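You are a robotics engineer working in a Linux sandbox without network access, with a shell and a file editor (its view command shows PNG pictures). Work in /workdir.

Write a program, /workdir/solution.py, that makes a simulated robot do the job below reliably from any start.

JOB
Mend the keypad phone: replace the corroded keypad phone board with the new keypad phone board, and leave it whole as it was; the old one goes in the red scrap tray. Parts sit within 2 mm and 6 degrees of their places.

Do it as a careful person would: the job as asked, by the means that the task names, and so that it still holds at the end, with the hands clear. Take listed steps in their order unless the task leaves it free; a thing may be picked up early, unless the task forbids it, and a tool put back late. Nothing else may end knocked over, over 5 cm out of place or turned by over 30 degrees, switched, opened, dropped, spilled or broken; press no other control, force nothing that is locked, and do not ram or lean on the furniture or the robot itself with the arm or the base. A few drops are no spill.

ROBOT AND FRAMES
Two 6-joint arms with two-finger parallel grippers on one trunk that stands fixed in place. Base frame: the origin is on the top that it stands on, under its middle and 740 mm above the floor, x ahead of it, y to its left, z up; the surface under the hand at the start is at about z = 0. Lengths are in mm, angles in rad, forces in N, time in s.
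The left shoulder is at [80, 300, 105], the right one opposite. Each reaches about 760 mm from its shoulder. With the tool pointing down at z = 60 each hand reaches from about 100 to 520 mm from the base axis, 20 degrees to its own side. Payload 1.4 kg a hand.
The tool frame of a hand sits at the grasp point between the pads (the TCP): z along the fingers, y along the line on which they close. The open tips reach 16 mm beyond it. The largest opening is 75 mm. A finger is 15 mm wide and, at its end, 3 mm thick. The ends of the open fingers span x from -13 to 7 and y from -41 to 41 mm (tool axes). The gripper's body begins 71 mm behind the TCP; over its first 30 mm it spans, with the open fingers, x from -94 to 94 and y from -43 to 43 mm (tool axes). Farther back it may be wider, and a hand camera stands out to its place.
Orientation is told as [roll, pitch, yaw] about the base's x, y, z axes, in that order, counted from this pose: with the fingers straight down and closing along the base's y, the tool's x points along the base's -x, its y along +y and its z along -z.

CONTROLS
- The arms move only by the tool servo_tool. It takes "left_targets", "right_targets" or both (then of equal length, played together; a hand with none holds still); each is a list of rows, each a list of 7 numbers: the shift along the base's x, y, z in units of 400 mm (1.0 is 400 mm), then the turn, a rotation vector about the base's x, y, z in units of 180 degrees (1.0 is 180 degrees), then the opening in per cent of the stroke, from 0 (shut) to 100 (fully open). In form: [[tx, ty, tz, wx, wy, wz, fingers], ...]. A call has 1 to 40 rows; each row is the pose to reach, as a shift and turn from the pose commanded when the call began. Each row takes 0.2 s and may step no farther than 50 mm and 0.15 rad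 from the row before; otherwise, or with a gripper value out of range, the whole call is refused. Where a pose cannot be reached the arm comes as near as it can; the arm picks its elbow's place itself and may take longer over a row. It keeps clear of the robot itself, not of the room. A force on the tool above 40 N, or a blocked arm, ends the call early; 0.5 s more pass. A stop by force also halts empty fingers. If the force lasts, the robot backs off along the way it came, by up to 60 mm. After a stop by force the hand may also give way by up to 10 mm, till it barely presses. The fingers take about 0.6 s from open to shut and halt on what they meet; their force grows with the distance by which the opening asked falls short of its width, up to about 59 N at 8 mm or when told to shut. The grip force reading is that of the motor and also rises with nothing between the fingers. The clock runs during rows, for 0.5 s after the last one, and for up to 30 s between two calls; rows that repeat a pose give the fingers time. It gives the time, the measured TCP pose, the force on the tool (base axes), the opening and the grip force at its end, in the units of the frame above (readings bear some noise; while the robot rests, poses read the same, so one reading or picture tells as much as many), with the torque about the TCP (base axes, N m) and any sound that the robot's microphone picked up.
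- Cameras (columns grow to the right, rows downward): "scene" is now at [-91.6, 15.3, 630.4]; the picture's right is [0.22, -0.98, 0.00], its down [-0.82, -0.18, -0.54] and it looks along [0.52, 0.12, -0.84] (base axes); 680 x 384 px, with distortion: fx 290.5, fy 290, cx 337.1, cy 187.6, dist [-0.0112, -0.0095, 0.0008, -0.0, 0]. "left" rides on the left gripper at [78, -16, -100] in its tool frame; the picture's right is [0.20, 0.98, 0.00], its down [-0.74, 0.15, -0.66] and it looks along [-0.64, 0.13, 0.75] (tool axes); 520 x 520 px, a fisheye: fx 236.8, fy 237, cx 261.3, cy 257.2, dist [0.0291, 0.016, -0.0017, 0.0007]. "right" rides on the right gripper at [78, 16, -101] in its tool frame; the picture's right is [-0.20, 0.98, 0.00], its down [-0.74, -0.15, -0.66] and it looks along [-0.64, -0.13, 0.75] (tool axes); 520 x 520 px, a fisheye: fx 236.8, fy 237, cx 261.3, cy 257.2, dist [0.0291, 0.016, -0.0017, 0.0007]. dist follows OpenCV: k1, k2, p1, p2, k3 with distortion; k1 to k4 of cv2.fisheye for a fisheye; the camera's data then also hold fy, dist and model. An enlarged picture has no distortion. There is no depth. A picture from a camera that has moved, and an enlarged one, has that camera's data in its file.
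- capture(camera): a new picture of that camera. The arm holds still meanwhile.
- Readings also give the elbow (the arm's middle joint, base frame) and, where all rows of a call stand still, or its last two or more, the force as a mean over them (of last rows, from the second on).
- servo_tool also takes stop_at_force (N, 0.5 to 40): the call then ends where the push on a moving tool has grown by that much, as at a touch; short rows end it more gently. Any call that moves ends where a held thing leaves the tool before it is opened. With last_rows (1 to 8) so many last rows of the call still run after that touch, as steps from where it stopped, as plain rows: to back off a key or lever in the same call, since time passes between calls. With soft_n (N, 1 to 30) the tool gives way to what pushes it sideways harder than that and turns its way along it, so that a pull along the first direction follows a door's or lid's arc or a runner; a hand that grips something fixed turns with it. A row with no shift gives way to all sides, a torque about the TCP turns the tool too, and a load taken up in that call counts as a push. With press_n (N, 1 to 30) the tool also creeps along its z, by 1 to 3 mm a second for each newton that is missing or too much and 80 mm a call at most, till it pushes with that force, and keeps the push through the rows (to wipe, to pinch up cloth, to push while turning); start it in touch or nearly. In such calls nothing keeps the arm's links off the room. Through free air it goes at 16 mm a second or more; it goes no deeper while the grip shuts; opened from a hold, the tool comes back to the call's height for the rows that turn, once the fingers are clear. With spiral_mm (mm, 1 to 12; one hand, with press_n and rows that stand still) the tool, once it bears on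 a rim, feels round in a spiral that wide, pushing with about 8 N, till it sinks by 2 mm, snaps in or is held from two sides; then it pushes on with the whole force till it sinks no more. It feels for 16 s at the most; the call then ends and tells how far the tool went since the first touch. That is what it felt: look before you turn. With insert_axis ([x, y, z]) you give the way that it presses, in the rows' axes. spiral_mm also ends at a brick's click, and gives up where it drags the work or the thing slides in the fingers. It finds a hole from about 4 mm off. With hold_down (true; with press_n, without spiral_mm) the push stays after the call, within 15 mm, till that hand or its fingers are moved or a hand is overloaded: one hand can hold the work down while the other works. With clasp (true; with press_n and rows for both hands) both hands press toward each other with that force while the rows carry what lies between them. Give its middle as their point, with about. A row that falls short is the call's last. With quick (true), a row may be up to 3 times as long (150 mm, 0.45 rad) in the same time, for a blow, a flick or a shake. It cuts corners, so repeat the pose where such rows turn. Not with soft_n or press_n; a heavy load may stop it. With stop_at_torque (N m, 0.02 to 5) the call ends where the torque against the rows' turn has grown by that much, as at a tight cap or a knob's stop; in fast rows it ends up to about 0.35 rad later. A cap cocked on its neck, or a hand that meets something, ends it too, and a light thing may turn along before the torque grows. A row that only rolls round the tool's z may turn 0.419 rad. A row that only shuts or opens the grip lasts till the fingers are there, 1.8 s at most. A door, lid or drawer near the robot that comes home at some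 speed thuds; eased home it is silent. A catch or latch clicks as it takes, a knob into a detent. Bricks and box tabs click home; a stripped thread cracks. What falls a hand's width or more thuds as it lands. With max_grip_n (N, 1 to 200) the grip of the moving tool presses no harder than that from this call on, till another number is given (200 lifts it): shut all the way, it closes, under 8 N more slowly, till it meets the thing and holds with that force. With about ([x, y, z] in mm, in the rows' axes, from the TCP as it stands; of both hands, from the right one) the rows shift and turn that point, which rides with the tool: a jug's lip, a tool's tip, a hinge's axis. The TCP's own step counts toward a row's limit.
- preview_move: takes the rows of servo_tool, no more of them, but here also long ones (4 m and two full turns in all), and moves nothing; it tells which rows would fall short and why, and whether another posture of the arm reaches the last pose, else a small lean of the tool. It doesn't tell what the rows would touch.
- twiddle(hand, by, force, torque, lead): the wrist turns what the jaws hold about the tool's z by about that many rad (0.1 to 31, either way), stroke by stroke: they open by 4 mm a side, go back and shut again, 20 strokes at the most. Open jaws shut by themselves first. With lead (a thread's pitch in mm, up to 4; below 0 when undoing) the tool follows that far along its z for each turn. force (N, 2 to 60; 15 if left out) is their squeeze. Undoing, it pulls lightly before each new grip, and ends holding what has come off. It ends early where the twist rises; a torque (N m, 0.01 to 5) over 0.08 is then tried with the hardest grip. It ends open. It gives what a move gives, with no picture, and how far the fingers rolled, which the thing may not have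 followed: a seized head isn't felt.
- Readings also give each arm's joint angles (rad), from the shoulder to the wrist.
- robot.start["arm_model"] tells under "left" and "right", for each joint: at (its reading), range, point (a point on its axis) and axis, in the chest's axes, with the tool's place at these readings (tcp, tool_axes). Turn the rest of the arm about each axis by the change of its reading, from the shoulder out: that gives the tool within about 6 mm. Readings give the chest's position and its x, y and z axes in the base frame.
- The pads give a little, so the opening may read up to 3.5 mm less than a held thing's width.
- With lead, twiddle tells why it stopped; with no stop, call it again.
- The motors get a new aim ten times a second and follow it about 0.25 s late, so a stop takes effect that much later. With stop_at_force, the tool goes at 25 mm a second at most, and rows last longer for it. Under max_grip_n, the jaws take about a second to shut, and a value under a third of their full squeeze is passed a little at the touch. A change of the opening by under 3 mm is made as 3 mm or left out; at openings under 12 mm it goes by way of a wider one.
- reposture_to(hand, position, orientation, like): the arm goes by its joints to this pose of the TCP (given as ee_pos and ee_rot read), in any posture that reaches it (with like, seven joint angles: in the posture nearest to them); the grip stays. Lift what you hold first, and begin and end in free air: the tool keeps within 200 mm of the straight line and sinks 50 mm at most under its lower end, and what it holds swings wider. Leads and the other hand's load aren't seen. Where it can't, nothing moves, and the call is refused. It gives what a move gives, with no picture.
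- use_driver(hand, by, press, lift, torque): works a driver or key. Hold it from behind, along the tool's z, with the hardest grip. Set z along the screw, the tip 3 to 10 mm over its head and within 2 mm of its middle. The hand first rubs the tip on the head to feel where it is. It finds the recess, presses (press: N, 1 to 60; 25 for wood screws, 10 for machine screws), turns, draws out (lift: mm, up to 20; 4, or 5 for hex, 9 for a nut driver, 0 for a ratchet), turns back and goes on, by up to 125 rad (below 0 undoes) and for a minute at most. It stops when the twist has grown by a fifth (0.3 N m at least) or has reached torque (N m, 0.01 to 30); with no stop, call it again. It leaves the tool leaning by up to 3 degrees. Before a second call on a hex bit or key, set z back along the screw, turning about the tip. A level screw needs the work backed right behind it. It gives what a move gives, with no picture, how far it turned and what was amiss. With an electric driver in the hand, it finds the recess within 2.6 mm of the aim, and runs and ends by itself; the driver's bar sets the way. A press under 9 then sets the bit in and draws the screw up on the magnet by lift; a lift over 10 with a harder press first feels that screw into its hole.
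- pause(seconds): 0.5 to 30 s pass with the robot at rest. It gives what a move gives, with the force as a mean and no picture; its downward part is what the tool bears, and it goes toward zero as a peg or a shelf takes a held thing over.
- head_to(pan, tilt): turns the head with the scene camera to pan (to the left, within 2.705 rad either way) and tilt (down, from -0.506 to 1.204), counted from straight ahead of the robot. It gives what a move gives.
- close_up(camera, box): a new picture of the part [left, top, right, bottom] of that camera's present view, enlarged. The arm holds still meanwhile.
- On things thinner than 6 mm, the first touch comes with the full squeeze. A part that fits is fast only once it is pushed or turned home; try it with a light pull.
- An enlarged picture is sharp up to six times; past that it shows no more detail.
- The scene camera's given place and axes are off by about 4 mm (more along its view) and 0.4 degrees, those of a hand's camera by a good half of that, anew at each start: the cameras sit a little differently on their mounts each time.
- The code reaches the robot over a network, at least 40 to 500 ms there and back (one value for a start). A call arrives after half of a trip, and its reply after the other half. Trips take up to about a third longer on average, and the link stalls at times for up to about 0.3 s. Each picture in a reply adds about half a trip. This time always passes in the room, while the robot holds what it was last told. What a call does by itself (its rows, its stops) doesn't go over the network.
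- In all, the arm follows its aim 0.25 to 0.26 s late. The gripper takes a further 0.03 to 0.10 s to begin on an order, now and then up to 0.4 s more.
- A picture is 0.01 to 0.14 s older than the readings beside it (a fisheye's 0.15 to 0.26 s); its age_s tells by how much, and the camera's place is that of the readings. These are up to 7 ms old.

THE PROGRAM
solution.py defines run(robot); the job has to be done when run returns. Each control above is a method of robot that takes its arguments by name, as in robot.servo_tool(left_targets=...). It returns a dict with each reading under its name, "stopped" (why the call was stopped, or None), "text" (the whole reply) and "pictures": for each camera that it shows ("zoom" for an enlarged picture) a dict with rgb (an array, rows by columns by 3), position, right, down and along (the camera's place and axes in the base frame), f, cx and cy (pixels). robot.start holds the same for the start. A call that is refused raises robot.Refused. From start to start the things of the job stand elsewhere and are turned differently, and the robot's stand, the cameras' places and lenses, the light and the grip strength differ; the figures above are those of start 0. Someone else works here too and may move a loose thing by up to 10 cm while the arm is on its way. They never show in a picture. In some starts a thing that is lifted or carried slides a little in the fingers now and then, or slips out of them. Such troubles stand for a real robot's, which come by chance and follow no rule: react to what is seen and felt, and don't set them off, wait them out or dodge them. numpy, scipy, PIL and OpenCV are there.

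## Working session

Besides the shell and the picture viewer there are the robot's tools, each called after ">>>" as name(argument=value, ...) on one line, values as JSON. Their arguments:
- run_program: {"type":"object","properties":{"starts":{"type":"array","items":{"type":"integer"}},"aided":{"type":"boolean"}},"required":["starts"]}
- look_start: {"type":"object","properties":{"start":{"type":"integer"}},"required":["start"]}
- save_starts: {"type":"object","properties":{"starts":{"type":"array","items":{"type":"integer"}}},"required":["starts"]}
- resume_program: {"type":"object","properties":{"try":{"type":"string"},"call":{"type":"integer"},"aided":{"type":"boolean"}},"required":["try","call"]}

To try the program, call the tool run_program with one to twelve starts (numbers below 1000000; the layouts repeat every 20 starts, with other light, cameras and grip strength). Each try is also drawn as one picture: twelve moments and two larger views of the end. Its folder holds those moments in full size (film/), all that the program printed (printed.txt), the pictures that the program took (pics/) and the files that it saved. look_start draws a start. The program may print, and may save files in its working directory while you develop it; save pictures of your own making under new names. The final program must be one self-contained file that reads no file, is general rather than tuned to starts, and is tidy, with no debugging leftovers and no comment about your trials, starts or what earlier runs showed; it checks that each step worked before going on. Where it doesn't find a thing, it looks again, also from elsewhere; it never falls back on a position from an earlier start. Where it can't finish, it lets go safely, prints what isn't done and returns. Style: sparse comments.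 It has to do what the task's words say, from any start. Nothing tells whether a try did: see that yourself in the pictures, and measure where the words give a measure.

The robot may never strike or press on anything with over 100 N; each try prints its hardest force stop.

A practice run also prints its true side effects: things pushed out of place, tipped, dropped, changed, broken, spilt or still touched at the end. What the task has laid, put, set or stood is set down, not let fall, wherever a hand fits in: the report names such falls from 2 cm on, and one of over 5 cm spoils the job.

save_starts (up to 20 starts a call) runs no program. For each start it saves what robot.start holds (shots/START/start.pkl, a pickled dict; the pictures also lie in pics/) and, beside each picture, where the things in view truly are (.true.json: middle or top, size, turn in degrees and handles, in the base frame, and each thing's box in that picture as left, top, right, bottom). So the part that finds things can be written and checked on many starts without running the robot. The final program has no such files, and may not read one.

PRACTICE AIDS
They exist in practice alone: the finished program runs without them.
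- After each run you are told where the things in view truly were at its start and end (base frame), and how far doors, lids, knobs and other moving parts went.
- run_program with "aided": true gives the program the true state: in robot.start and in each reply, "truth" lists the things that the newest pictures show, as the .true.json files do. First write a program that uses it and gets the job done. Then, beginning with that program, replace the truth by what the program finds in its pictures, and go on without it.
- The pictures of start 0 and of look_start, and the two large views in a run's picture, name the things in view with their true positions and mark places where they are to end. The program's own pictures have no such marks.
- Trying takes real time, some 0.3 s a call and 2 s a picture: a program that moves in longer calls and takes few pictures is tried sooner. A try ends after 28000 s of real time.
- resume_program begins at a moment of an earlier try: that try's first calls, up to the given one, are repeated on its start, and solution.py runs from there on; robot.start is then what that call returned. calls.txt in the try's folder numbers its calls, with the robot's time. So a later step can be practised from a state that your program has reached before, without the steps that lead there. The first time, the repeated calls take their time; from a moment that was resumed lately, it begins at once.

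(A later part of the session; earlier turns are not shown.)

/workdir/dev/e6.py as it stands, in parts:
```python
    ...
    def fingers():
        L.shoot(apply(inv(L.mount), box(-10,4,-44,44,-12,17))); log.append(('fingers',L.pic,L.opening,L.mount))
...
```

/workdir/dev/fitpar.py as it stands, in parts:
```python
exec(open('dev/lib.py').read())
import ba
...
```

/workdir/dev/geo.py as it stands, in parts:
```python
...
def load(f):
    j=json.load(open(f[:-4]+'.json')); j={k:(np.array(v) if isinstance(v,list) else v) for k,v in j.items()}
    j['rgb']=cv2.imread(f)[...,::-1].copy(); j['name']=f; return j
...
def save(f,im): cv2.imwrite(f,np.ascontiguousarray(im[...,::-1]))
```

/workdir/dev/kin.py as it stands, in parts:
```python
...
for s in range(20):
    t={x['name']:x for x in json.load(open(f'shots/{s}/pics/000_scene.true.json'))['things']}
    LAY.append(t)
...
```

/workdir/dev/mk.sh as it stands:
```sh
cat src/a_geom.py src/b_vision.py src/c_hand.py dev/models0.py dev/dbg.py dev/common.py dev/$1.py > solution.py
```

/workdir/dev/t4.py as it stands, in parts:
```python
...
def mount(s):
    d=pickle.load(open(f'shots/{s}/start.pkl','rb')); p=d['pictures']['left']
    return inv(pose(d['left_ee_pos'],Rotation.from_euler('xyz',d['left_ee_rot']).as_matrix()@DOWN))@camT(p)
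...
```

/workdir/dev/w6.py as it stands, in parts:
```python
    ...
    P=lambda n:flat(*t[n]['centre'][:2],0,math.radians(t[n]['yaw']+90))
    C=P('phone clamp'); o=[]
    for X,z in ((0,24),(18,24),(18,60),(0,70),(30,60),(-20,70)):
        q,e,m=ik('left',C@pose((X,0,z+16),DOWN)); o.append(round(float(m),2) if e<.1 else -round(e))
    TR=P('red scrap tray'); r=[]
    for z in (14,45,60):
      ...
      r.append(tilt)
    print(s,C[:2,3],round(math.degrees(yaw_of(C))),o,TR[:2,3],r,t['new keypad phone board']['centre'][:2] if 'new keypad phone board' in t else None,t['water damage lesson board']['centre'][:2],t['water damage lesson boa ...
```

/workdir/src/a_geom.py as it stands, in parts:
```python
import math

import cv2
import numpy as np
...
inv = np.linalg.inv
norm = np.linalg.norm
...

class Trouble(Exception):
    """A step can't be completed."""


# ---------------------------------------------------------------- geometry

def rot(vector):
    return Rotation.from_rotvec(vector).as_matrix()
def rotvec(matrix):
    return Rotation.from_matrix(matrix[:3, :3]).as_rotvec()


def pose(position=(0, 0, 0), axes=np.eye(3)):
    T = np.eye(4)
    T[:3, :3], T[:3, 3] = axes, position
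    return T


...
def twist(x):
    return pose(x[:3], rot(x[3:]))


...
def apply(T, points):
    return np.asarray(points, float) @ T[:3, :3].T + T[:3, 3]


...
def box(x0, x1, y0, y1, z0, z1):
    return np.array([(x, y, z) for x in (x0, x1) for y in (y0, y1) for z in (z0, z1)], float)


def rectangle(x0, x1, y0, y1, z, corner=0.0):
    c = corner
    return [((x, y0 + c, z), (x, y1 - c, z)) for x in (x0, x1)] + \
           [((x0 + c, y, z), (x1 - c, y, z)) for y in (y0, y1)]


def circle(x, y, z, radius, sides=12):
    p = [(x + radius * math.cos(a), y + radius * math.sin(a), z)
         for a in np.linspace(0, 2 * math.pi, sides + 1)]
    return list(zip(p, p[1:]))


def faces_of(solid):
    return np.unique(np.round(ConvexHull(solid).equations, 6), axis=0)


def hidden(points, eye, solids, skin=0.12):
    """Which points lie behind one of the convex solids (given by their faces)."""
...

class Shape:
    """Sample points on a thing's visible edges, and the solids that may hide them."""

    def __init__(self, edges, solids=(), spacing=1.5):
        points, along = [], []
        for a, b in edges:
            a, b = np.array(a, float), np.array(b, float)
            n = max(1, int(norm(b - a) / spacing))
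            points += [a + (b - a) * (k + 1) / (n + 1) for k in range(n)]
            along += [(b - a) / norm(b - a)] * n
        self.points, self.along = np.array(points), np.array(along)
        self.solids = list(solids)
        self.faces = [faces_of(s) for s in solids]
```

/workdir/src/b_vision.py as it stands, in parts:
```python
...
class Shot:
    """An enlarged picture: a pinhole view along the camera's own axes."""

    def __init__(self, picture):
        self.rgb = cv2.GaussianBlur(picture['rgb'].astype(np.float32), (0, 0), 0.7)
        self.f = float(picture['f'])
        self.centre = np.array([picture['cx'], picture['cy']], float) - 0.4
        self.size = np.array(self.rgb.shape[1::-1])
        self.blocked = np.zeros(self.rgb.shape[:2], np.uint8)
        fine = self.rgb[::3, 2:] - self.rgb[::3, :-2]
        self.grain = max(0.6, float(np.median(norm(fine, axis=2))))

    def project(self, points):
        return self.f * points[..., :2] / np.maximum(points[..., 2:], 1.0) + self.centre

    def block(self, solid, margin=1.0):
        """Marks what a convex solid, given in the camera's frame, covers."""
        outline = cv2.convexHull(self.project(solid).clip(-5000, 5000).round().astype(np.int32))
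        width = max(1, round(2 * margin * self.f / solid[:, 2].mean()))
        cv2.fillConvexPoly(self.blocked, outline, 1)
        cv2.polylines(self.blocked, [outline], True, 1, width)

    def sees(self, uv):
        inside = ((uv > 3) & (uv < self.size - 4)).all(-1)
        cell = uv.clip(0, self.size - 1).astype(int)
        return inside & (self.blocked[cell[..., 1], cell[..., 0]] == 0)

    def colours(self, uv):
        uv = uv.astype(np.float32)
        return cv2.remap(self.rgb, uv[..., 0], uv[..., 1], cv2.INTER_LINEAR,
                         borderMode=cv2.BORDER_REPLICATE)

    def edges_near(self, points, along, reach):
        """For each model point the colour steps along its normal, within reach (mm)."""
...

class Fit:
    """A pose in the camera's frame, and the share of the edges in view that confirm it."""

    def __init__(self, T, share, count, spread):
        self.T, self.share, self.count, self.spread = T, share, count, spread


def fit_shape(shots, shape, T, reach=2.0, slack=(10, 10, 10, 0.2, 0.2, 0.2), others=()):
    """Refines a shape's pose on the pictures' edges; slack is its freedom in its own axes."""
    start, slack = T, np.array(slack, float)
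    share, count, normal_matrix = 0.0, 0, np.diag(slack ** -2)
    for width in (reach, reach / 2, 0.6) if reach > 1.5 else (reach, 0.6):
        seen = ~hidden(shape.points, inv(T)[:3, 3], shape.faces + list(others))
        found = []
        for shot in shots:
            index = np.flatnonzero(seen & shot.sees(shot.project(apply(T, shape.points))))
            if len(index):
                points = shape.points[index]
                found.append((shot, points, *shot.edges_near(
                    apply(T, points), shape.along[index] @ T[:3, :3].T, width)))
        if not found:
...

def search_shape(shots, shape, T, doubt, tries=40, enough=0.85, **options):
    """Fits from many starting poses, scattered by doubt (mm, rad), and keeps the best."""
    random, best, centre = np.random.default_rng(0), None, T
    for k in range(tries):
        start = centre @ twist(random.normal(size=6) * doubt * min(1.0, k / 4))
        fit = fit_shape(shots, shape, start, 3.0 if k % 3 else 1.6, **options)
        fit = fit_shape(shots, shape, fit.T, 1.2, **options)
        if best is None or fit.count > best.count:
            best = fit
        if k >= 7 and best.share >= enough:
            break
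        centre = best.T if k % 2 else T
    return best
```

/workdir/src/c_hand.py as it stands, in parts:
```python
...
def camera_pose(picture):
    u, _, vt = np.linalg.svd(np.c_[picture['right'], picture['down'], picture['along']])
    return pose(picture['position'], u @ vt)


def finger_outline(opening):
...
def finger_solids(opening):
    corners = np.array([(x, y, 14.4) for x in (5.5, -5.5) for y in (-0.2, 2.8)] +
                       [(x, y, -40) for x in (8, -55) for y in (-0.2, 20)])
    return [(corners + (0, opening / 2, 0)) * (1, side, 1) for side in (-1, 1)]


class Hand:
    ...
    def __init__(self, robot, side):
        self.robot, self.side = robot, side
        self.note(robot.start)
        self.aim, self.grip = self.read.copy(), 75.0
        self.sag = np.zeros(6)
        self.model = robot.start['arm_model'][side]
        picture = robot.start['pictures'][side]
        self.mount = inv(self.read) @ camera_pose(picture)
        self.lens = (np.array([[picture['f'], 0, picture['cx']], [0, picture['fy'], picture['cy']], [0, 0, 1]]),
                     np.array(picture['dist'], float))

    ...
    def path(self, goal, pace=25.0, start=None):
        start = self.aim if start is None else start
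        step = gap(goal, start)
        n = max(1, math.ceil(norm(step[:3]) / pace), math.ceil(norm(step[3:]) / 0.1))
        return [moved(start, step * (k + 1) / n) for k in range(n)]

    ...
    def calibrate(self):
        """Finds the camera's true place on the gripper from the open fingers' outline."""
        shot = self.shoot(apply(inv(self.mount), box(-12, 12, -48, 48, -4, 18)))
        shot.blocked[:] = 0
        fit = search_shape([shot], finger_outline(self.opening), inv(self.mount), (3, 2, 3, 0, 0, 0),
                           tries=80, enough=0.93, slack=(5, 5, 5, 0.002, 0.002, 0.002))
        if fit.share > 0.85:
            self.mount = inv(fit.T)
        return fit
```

```bash
cd /workdir; mkdir -p old; cp src/* old/; python3 - <<'E'
import re
s=open('src/a_geom.py').read()
s=s.replace('''class Trouble(Exception):
    """A step can't be completed."""
''','''class Trouble(Exception):
    """A step can't be completed."""


class Slip(Trouble):
    """A grasp has failed, or the thing has left the fingers."""
''')
s=s.replace('''def circle(x, y''','''def slab(x0, x1, y0, y1, z0, z1, corner=0.0):
    """A thin block's outline: the lower edge of each side that is in view, else the upper."""
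    outward = np.array([(-1, 0, 0), (1, 0, 0), (0, -1, 0), (0, 1, 0)])
    return [(*edge, sign * normal) for z, sign in ((z0, 1), (z1, -1))
            for edge, normal in zip(rectangle(x0, x1, y0, y1, z, corner), outward)]


def circle(x, y''')
s=s[:s.index('class Shape:')]+'''class Shape:
    """Sample points on a thing's edges, and the solids that may hide them."""

    def __init__(self, edges, solids=(), spacing=1.5):
        samples = []
        for a, b, *facing in edges:
            a, b = np.array(a, float), np.array(b, float)
            n = max(1, int(norm(b - a) / spacing))
            samples += [(a + (b - a) * (k + 1) / (n + 1), (b - a) / norm(b - a),
                         facing[0] if facing else np.zeros(3)) for k in range(n)]
        self.points, self.along, self.facing = map(np.array, zip(*samples))
        self.solids = list(solids)
        self.faces = [faces_of(s) for s in solids]

    def visible(self, eye, others):
        turned_away = ((eye - self.points) * self.facing).sum(1) < 0
        return ~(turned_away | hidden(self.points, eye, self.faces + list(others)))
'''
open('src/a_geom.py','w').write(s)
s=open('src/b_vision.py').read()
s=s.replace("seen = ~hidden(shape.points, inv(T)[:3, 3], shape.faces + list(others))","seen = shape.visible(inv(T)[:3, 3], others)")
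s=s.replace('''    """An enlarged picture: a pinhole view along the camera's own axes."""
''','''    """A picture with its lens, and a mask of what is known to be in the way."""
''')
s=s.replace('''        self.size = np''','''        self.fisheye = picture['dist'] if picture.get('model') == 'fisheye' else None
        self.size = np''')
s=s.replace('''        return self.f * points[..., :2] / np.maximum(points[..., 2:], 1.0) + self.centre
''','''        if self.fisheye is None:
            return self.f * points[..., :2] / np.maximum(points[..., 2:], 1.0) + self.centre
        radius = norm(points[..., :2], axis=-1, keepdims=True) + 1e-9
        angle = np.arctan2(radius, points[..., 2:])
        angle = angle * np.polyval([*self.fisheye[::-1], 1], np.minimum(angle, 1.5) ** 2)
        return self.f * angle * points[..., :2] / radius + self.centre
''')
s=s.replace("\n\n\n\ndef search_shape","\n\n\ndef search_shape")
s+='''

class TopView:
    """A picture redrawn as a map of one level plane, sorted into the colours of the job."""
    CELL = 2.0

    def __init__(self, shot, camera, middle, half, level):
        self.corner = np.subtract(middle, half)
        x, y = np.meshgrid(*(c + np.arange(4 * h // self.CELL) * self.CELL / 2 - self.CELL / 4
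                             for c, h in zip(self.corner, half)))
        uv = shot.project(apply(inv(camera), np.stack([x, y, np.full_like(x, level)], -1)))
        rgb, seen = shot.colours(uv), shot.sees(uv)
        high = rgb.max(-1)
        pale = seen & (high - rgb.min(-1) < 0.25 * high) & (high > 50)
        white = np.median(rgb[pale & (high >= np.median(high[pale]))], axis=0) if pale.any() else 160
        r, g, b = np.moveaxis(rgb / white, -1, 0)
        high, low = np.maximum.reduce([r, g, b]), np.minimum.reduce([r, g, b])
        tones = dict(orange=np.minimum(r - g, 2.5 * (g - b)) / (r + 0.08) * 6 - 0.7,
                     gold=np.minimum(g - b, 1.5 * (r - b)) / (g + 0.08) * 5 - 1.0,
                     green=np.minimum(g - r, 3 * (g - b) + 0.03) / (g + 0.08) * 8 - 0.3,
                     blue=(b - np.maximum(r, g)) / (b + 0.08) * 8 - 1.3,
                     red=np.minimum(r - g, r - b - 2 * (g - b)) / (r + 0.08) * 5 - 0.8,
                     mat=np.minimum((0.16 - (high - low) / (high + 0.08)) * 20, (g - 0.45) * 10))
        self.tones = {name: cv2.resize((tone.clip(0, 1) * seen).astype(np.float32), None,
                                       fx=0.5, fy=0.5, interpolation=cv2.INTER_AREA)
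                      for name, tone in tones.items()}

    def stamp(self, rectangles, yaw, radius):
        """A kernel that averages over the rectangles, turned by yaw."""
        n = math.ceil(radius / self.CELL)
        x, y = np.meshgrid(*[np.arange(-n, n + 1) * self.CELL] * 2)
        u, v = x * math.cos(yaw) + y * math.sin(yaw), y * math.cos(yaw) - x * math.sin(yaw)
        kernel = sum((np.minimum(u - x0, x1 - u) / self.CELL + 0.5).clip(0, 1) *
                     (np.minimum(v - y0, y1 - v) / self.CELL + 0.5).clip(0, 1)
                     for x0, x1, y0, y1 in rectangles)
        return (kernel / kernel.sum()).astype(np.float32)

    def score(self, pattern, yaw, radius):
        kernels = {}
        for tone, weight, rectangles in pattern:
            kernels[tone] = kernels.get(tone, 0) + weight * self.stamp(rectangles, yaw, radius)
        return sum(cv2.filter2D(self.tones[tone], -1, kernel, borderType=cv2.BORDER_CONSTANT)
                   for tone, kernel in kernels.items())

    def matches(self, pattern, yaws, radius, count=3):
        """The best separate places of a colour pattern, as (score, x, y, yaw)."""
        scores = np.array([self.score(pattern, yaw, radius) for yaw in yaws])
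        best, found = scores.max(0), []
        for _ in range(count):
            _, score, _, cell = cv2.minMaxLoc(best)
            found.append((score, *(self.corner + self.CELL * np.array(cell)),
                          yaws[scores[:, cell[1], cell[0]].argmax()]))
            cv2.circle(best, cell, round(40 / self.CELL), -1, -1)
        return found
'''
open('src/b_vision.py','w').write(s)
E
cat > src/d_things.py <<'E'


# ---------------------------------------------------------------- the things
# Phone parts are described as they sit in the clamp: x runs from the label to the lens,
# and z counts from the table, with the mat's top at MAT.

MAT, PLATE, SEAT, GUIDES = 4.0, 18.0, 22.2, 31.0


class Thing:
    """What a thing looks like, and where it was last seen in the left arm's readings."""

    def __init__(self, name, shape, pattern, length, width, bottom, top):
        self.name, self.shape, self.pattern = name, shape, pattern
        self.width, self.bottom, self.top = width, bottom, top
        self.half = np.array([length, width]) / 2
        self.body = self.around(0)
        self.at = None

    def around(self, margin):
        x, y = self.half + margin
        return box(-x, x, -y, y, self.bottom, self.top)


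def patch(tone, x, y, rim=8):
    """A rectangle of one colour that ends at its border."""
    ring = [(-x - rim, -x, -y, y), (x, x + rim, -y, y),
            (-x - rim, x + rim, -y - rim, -y), (-x - rim, x + rim, y, y + rim)]
    return [(tone, 1, [(-x, x, -y, y)]), (tone, -1, ring)]


def make_clamp():
    edges = rectangle(-75, 75, -50, 50, 17.83, 8) + rectangle(-71.53, -66.52, -30.03, 30.03, PLATE)
    solids, tops = [box(-74, 74, -49, 49, MAT, 17.9)], []
    profile = [(7.03, PLATE), (7.03, GUIDES), (2.47, GUIDES), (0, 28), (0, PLATE)]
    for mirror in ((1, 1, 1), (1, -1, 1), (-1, 1, 1), (-1, -1, 1)):
        end = np.array([[(54.33 + d, y, z) for d, z in profile] for y in (10.78, 30.84)]) * mirror
        side = np.array([[(x, 23.8 + d, z) for d, z in profile] for x in (41.3, 54.36)]) * mirror
        for a, b in (end, side):
            edges += [(a[i], b[i]) for i in range(3)] + [(a[i - 1], a[i]) for i in range(4)]
            edges.append((b[1], b[2]))
            solids.append(np.r_[a, b])
            low, high = solids[-1].min(0), solids[-1].max(0)
            tops.append((low[0], high[0], low[1], high[1]))
        edges += [(end[1, 0], end[1, 1]), (end[1, 0], end[1, 4])]
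    pattern = [('orange', 1, tops), ('orange', -1, [(-75, 75, -50, 50)])]
    return Thing('phone clamp', Shape(edges, solids), pattern, 150, 100, MAT, 28.0)


def make_board(name):
    strip = (-46, -40, -12.7, 12.7)
    edges = slab(-50, 50, -21.5, 21.5, SEAT, 23.4, 2.5) + rectangle(*strip, 23.4)
    edges += slab(-23.2, -9.2, -8, 8, 23.4, 24.4, 1) + slab(18, 40, -13, 13, 23.4, 25.6, 1)
    pattern = patch('green', 50, 21.5) + [('gold', 0.3, [strip])]
    return Thing(name, Shape(edges), pattern, 100, 43, SEAT, 23.4)


def make_back():
    edges = rectangle(-54, 54, -23.5, 23.5, 32.97, 4) + circle(42, 0, 33.1, 4.46)
    edges += [((x, -7, 33.2), (x, 7, 33.2)) for x in (17.75, 28.03)]
    return Thing('back of the phone', Shape(edges), patch('blue', 54, 23.5), 108, 47, SEAT, 33.0)


def make_tray():
    edges = slab(-70, 70, -45, 45, 21, 23.3, 9)
    return Thing('scrap tray', Shape(edges, spacing=2.0), patch('red', 70, 45), 140, 90, MAT, 24.0)
E
cat > dev/lib.py <<'E'
import sys,glob,pickle,json,time; sys.path.insert(0,'dev')
from geo import load,camT,rect,grid,save,back,proj,tf
for _f in ('src/a_geom.py','src/b_vision.py','src/c_hand.py','src/d_things.py'): exec(open(_f).read())
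def overlay(p,T,shape,others=(),scale=1,col=(0,255,0),im=None):
    s=Shot(p); P=shape.points[shape.visible(inv(T)[:3,3],others)]
    if im is None: im=cv2.resize(p['rgb'],None,fx=scale,fy=scale,interpolation=cv2.INTER_CUBIC)
    for u,v in (s.project(apply(T,P))+0.5)*scale-0.5:
        if 0<=u<im.shape[1]-1 and 0<=v<im.shape[0]-1: cv2.circle(im,(int(round(u)),int(round(v))),0 if scale<1.5 else 1,col,-1)
    return im
def tile(ims,cols,f='pics/m.png'):
    h=max(i.shape[0] for i in ims); w=max(i.shape[1] for i in ims)
    W=np.zeros((h*((len(ims)+cols-1)//cols),w*min(cols,len(ims)),3),np.uint8)
    for k,i in enumerate(ims): W[k//cols*h:k//cols*h+i.shape[0],k%cols*w:k%cols*w+i.shape[1]]=i
    save(f,W)
def half(p):
    p=dict(p); p['cx']=p['cx']-.4; p['cy']=p['cy']-.4; return p
def tonepic(v):
    col=dict(orange=(255,120,0),gold=(200,200,0),green=(0,255,0),blue=(0,80,255),red=(255,0,0),mat=(90,90,90))
    return sum(v.tones[k][...,None]*np.array(c) for k,c in col.items()).clip(0,255).astype(np.uint8)
np.set_printoptions(precision=2, suppress=True, linewidth=180)
E
cat > dev/w7.py <<'E'
exec(open('dev/lib.py').read())
things={'phone clamp':make_clamp(),'new keypad phone board':make_board('n'),'red scrap tray':make_tray()}
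ims=[]
for s in range(20):
    st=pickle.load(open(f'shots/{s}/start.pkl','rb')); p=st['pictures']['scene']
    t={x['name']:x for x in json.load(open(f'shots/{s}/pics/000_scene.true.json'))['things']}
    o=[]; t0=time.time()
    for (n,th),z in zip(things.items(),(28,14,24)):
        v=TopView(Shot(p),camera_pose(p),(330,100),(220,450),z)
        m=v.matches(th.pattern,np.radians(np.arange(-90,90,5) if z>20 else np.arange(-180,180,5)),norm(th.half)+12,2)
        o.append(f"{m[0][0]:.2f}/{m[1][0]:.2f} {np.subtract(m[0][1:3],t[n]['centre'][:2])} {math.degrees(m[0][3])-t[n]['yaw']-90:.0f}")
    print(s,o,round(time.time()-t0,1)); ims.append(tonepic(v))
tile(ims[:16],8); print(st['pictures']['left'].get('model'))
E
python3 dev/w7.py
```

```text
0 ['0.52/0.28 [-2.  2.] -1', '0.78/0.30 [0. 3.] -1', '0.85/0.64 [-4.  5.] -1'] 1.3
1 ['0.50/0.28 [-1. -8.] -3', '0.83/0.31 [-1. -8.] 0', '0.76/0.74 [-191.  650.] -90'] 1.3
2 ['0.51/0.30 [-5.  5.] 0', '0.68/0.28 [-2.  5.] -1', '0.83/0.65 [-3.  7.] -1'] 1.3
3 ['0.45/0.30 [3. 1.] 0', '0.74/0.30 [6. 5.] -2', '0.67/0.62 [ 4. -1.] -2'] 1.3
4 ['0.52/0.30 [3. 0.] 0', '0.71/0.29 [4. 2.] 0', '0.78/0.74 [-195.  622.] -85'] 1.3
5 ['0.47/0.30 [ 3. -3.] -1', '0.55/0.28 [ 5. -5.] 5', '0.86/0.49 [3. 1.] 0'] 1.3
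6 ['0.50/0.30 [3. 5.] -1', '0.68/0.29 [7. 8.] 1', '0.81/0.79 [2. 6.] 1'] 1.2
7 ['0.52/0.30 [-3. -6.] -3', '0.78/0.30 [-1. -7.] -1', '0.76/0.61 [-1. -5.] -1'] 1.3
8 ['0.51/0.28 [7. 2.] -2', '0.69/0.30 [11.  4.] 1', '0.83/0.82 [-183.  598.] -89'] 1.3
9 ['0.47/0.29 [-10.  -2.] 0', '0.79/0.28 [-8. -3.] -2', '0.80/0.54 [-10.   1.] -2'] 1.3
10 ['0.43/0.28 [ 0. -2.] -1', '0.69/0.32 [ 5. -1.] -1', '0.79/0.65 [-1. -2.] -1'] 1.3
11 ['0.44/0.29 [-4. 10.] 3', '0.80/0.30 [-2. 10.] 0', '0.79/0.57 [-4.  8.] 0'] 1.3
12 ['0.55/0.29 [-2.  4.] -2', '0.77/0.31 [-2.  1.] 1', '0.87/0.63 [-3.  7.] 1'] 1.2
13 ['0.51/0.28 [2. 3.] -1', '0.71/0.31 [7. 4.] 0', '0.78/0.78 [-191.  600.] -90'] 1.3
14 ['0.54/0.32 [3. 3.] 0', '0.73/0.28 [5. 1.] -1', '0.84/0.73 [3. 5.] -1'] 1.3
15 ['0.52/0.29 [ 1. -2.] 2', '0.83/0.33 [ 6. -2.] 1', '0.75/0.70 [0. 2.] 1'] 1.3
16 ['0.55/0.28 [-6. -2.] -1', '0.79/0.29 [-3. -3.] -1', '0.87/0.61 [-8.  3.] -1'] 1.3
17 ['0.47/0.28 [-10.  -5.] 0', '0.70/0.29 [-8. -4.] 0', '0.82/0.48 [-11.  -6.] 0'] 1.3
18 ['0.53/0.27 [-5. -2.] -3', '0.79/0.30 [-3. -2.] 0', '0.81/0.58 [-5. -2.] 0'] 1.4
19 ['0.48/0.26 [4. 1.] -1', '0.66/0.30 [7. 4.] 0', '0.84/0.79 [-193.  600.] -90'] 1.4
fisheye
```

View /workdir/pics/m.png

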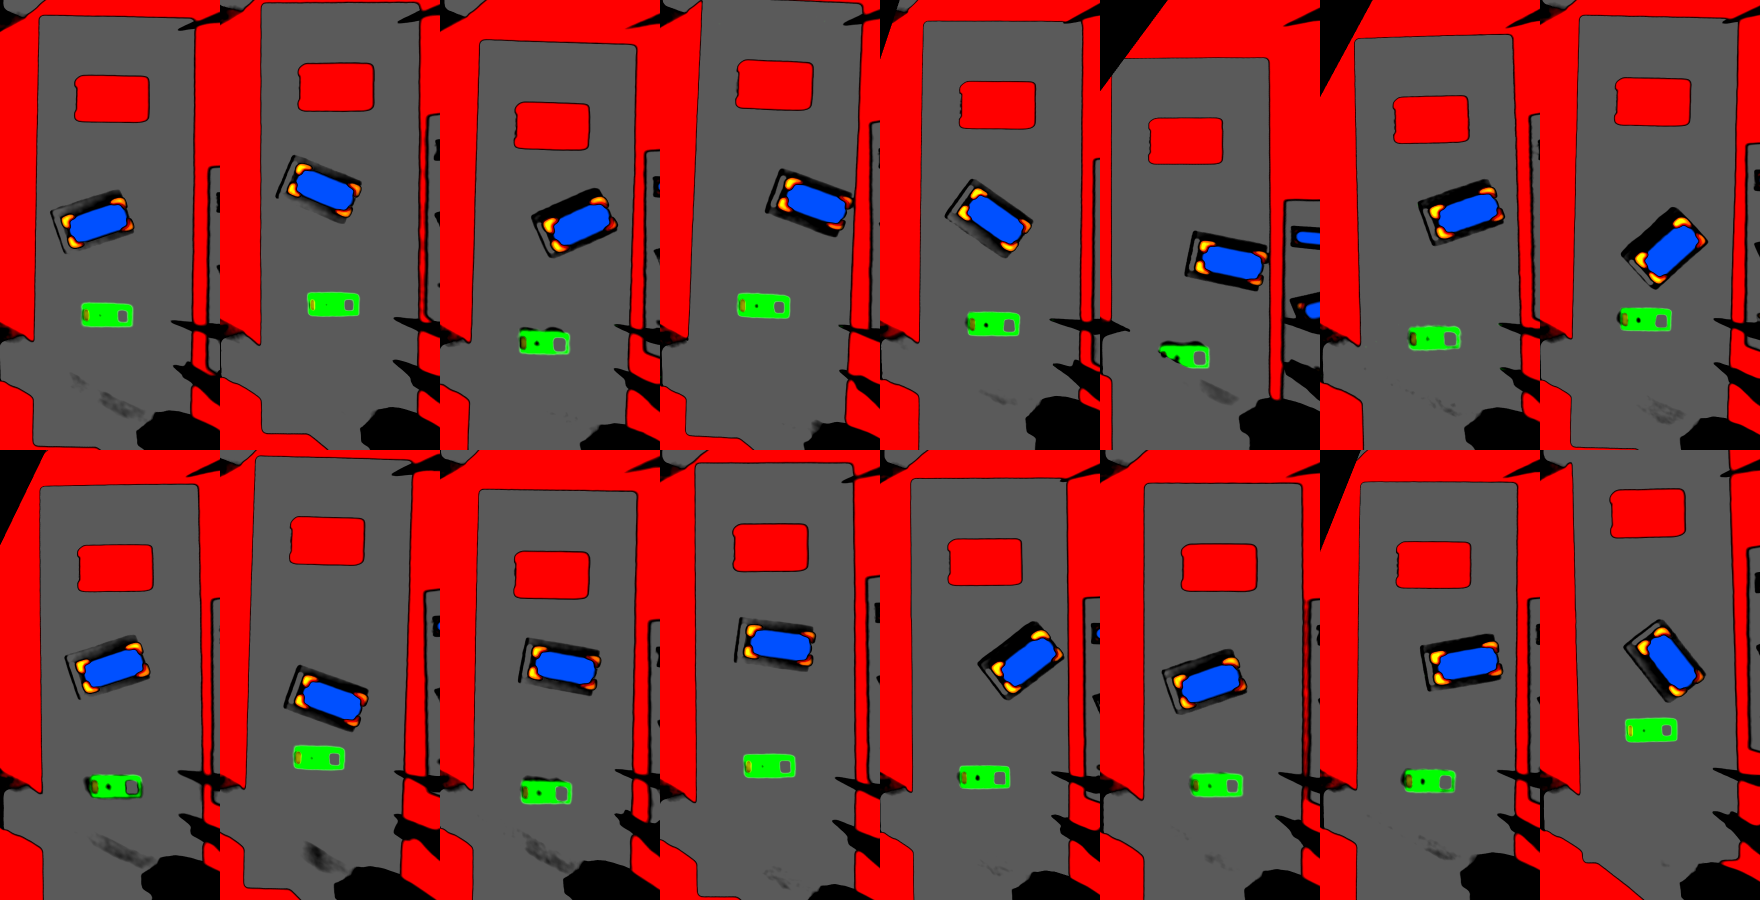

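```bash
cd /workdir; python3 - <<'E'
s=open('src/b_vision.py').read()
s=s.replace("borderType=cv2.BORDER_CONSTANT","borderType=cv2.BORDER_REPLICATE")
a=s.index('def search_shape'); b=s.index('class TopView')
s=s[:a]+'''def search_shape(shot, shape, T, doubt, tries=40, enough=0.9, **options):
    """Fits from many starts, scattered by doubt (sideways, depth, tilt, turn), and keeps the best."""
    random, best, centre = np.random.default_rng(0), None, T
    middle = pose(shape.points.mean(0))
    ray = apply(T, middle[:3, 3]) / norm(apply(T, middle[:3, 3]))
    for k in range(tries):
        x = random.normal(size=6) * np.repeat(doubt, (2, 1, 2, 1)) * min(1.0, k / 4)
        start = pose(ray * x[2]) @ centre @ middle @ twist(x * (1, 1, 0, 1, 1, 1)) @ inv(middle)
        fit = fit_shape(shot, shape, start, 3.0 if k % 3 else 1.6, **options)
        fit = fit_shape(shot, shape, fit.T, 1.2, **options)
        if best is None or fit.count > best.count:
            best = fit
        if k >= 7 and best.share >= enough:
            break
        centre = best.T if k % 2 else T
    return best


'''+s[b:]
a=s.index('class Fit'); b=s.index('def search_shape')
s=s[:a]+'''# A pose in the camera's frame, and the share and number of edge points that confirm it.
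Fit = namedtuple('Fit', 'T share count')


def fit_shape(shot, shape, T, reach, slack=(10, 10, 10, 0.2, 0.2, 0.2), others=()):
    """Refines a shape's pose on the picture's edges; slack is its freedom in its own axes."""
    start, slack = T, np.array(slack, float)
    for width in (reach, reach / 2, 0.6) if reach > 1.5 else (reach, 0.6):
        seen = shape.visible(inv(T)[:3, 3], others) & shot.sees(shot.project(apply(T, shape.points)))
        if seen.sum() < 20:
            return Fit(T, 0.0, 0)
        points = shape.points[seen]
        uv, normal, offset, strength = shot.edges_near(
            apply(T, points), shape.along[seen] @ T[:3, :3].T, width)
        for sigma in np.geomspace(0.7 * width, max(0.12, 0.15 * width), 7):
            q = apply(T, points)
            scale = shot.f / q[:, 2:]
            miss = (((shot.project(q) - uv) * normal).sum(1)[:, None] - offset) / scale
            blur = np.maximum(sigma, 0.7 / scale)
            score = strength * np.exp(-0.5 * (miss / blur) ** 2)
            pick = np.arange(len(q)), score.argmax(1)
            miss, score = miss[pick], score[pick]
            pull = np.c_[normal, -(normal * q[:, :2]).sum(1) / q[:, 2]] @ T[:3, :3]
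            J = np.c_[pull, np.cross(points, pull)]
            weighted = J.T * score / (score + 0.15) / blur[:, 0] ** 2
            away = inv(start) @ T
            gradient = weighted @ miss + np.r_[away[:3, 3], rotvec(away)] / slack ** 2
            T = T @ twist(-np.linalg.solve(weighted @ J + np.diag(slack ** -2), gradient))
    good = (score > 0.05) & (abs(miss) < np.maximum(0.25, 1.0 / scale[:, 0]))
    return Fit(T, good.mean(), int(good.sum()))


'''+s[b:]
open('src/b_vision.py','w').write(s)
s=open('src/a_geom.py').read()
s=s.replace("import math\n","import math\nfrom collections import namedtuple\n",1)
open('src/a_geom.py','w').write(s)
s=open('src/c_hand.py').read()
s=s.replace("search_shape([shot], finger_outline(self.opening), inv(self.mount), (3, 2, 3, 0, 0, 0),","search_shape(shot, finger_outline(self.opening), inv(self.mount), (2.5, 3, 0, 0),")
open('src/c_hand.py','w').write(s)
E
cat > dev/w8.py <<'E'
exec(open('dev/lib.py').read())
tray=make_tray(); ims=[]
for r in ('020_start15','020_start0'):
    for e in pickle.load(open(f'runs/{r}/log.pkl','rb')):
        if e['tag']=='tray':
            sh=Shot(e['pic'])
            for f in finger_solids(e['opening']): sh.block(apply(inv(e['mount']),f))
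            sh.block(apply(inv(e['mount']),box(-52,52,-22,22,12,15)))
            f=search_shape(sh,tray.shape,e['T'],(5,8,.05,.04),tries=200); print(round(f.share,2),f.count,(inv(e['T'])@f.T)[:3,3],np.degrees(rotvec(inv(e['T'])@f.T)))
            ims.append(overlay(e['pic'],f.T,tray.shape))
tile(ims,3)
E
python3 dev/w8.py
```

```text
0.91 78 [11.24 -4.32 -4.92] [-0.48 -0.7   0.04]
0.92 120 [10.25 -2.48 -4.66] [-0.25 -0.76  0.18]
1.0 87 [ 19.19  -4.88 -28.18] [-1.38  0.19  0.04]
1.0 108 [-5.17  2.32  0.85] [ 9.22 -0.58 -0.38]
0.98 108 [-2.9  -0.39 -4.86] [ 3.08 -0.31 -0.44]
0.96 102 [-4.24  0.26 -4.15] [ 5.27 -0.34 -0.46]
```

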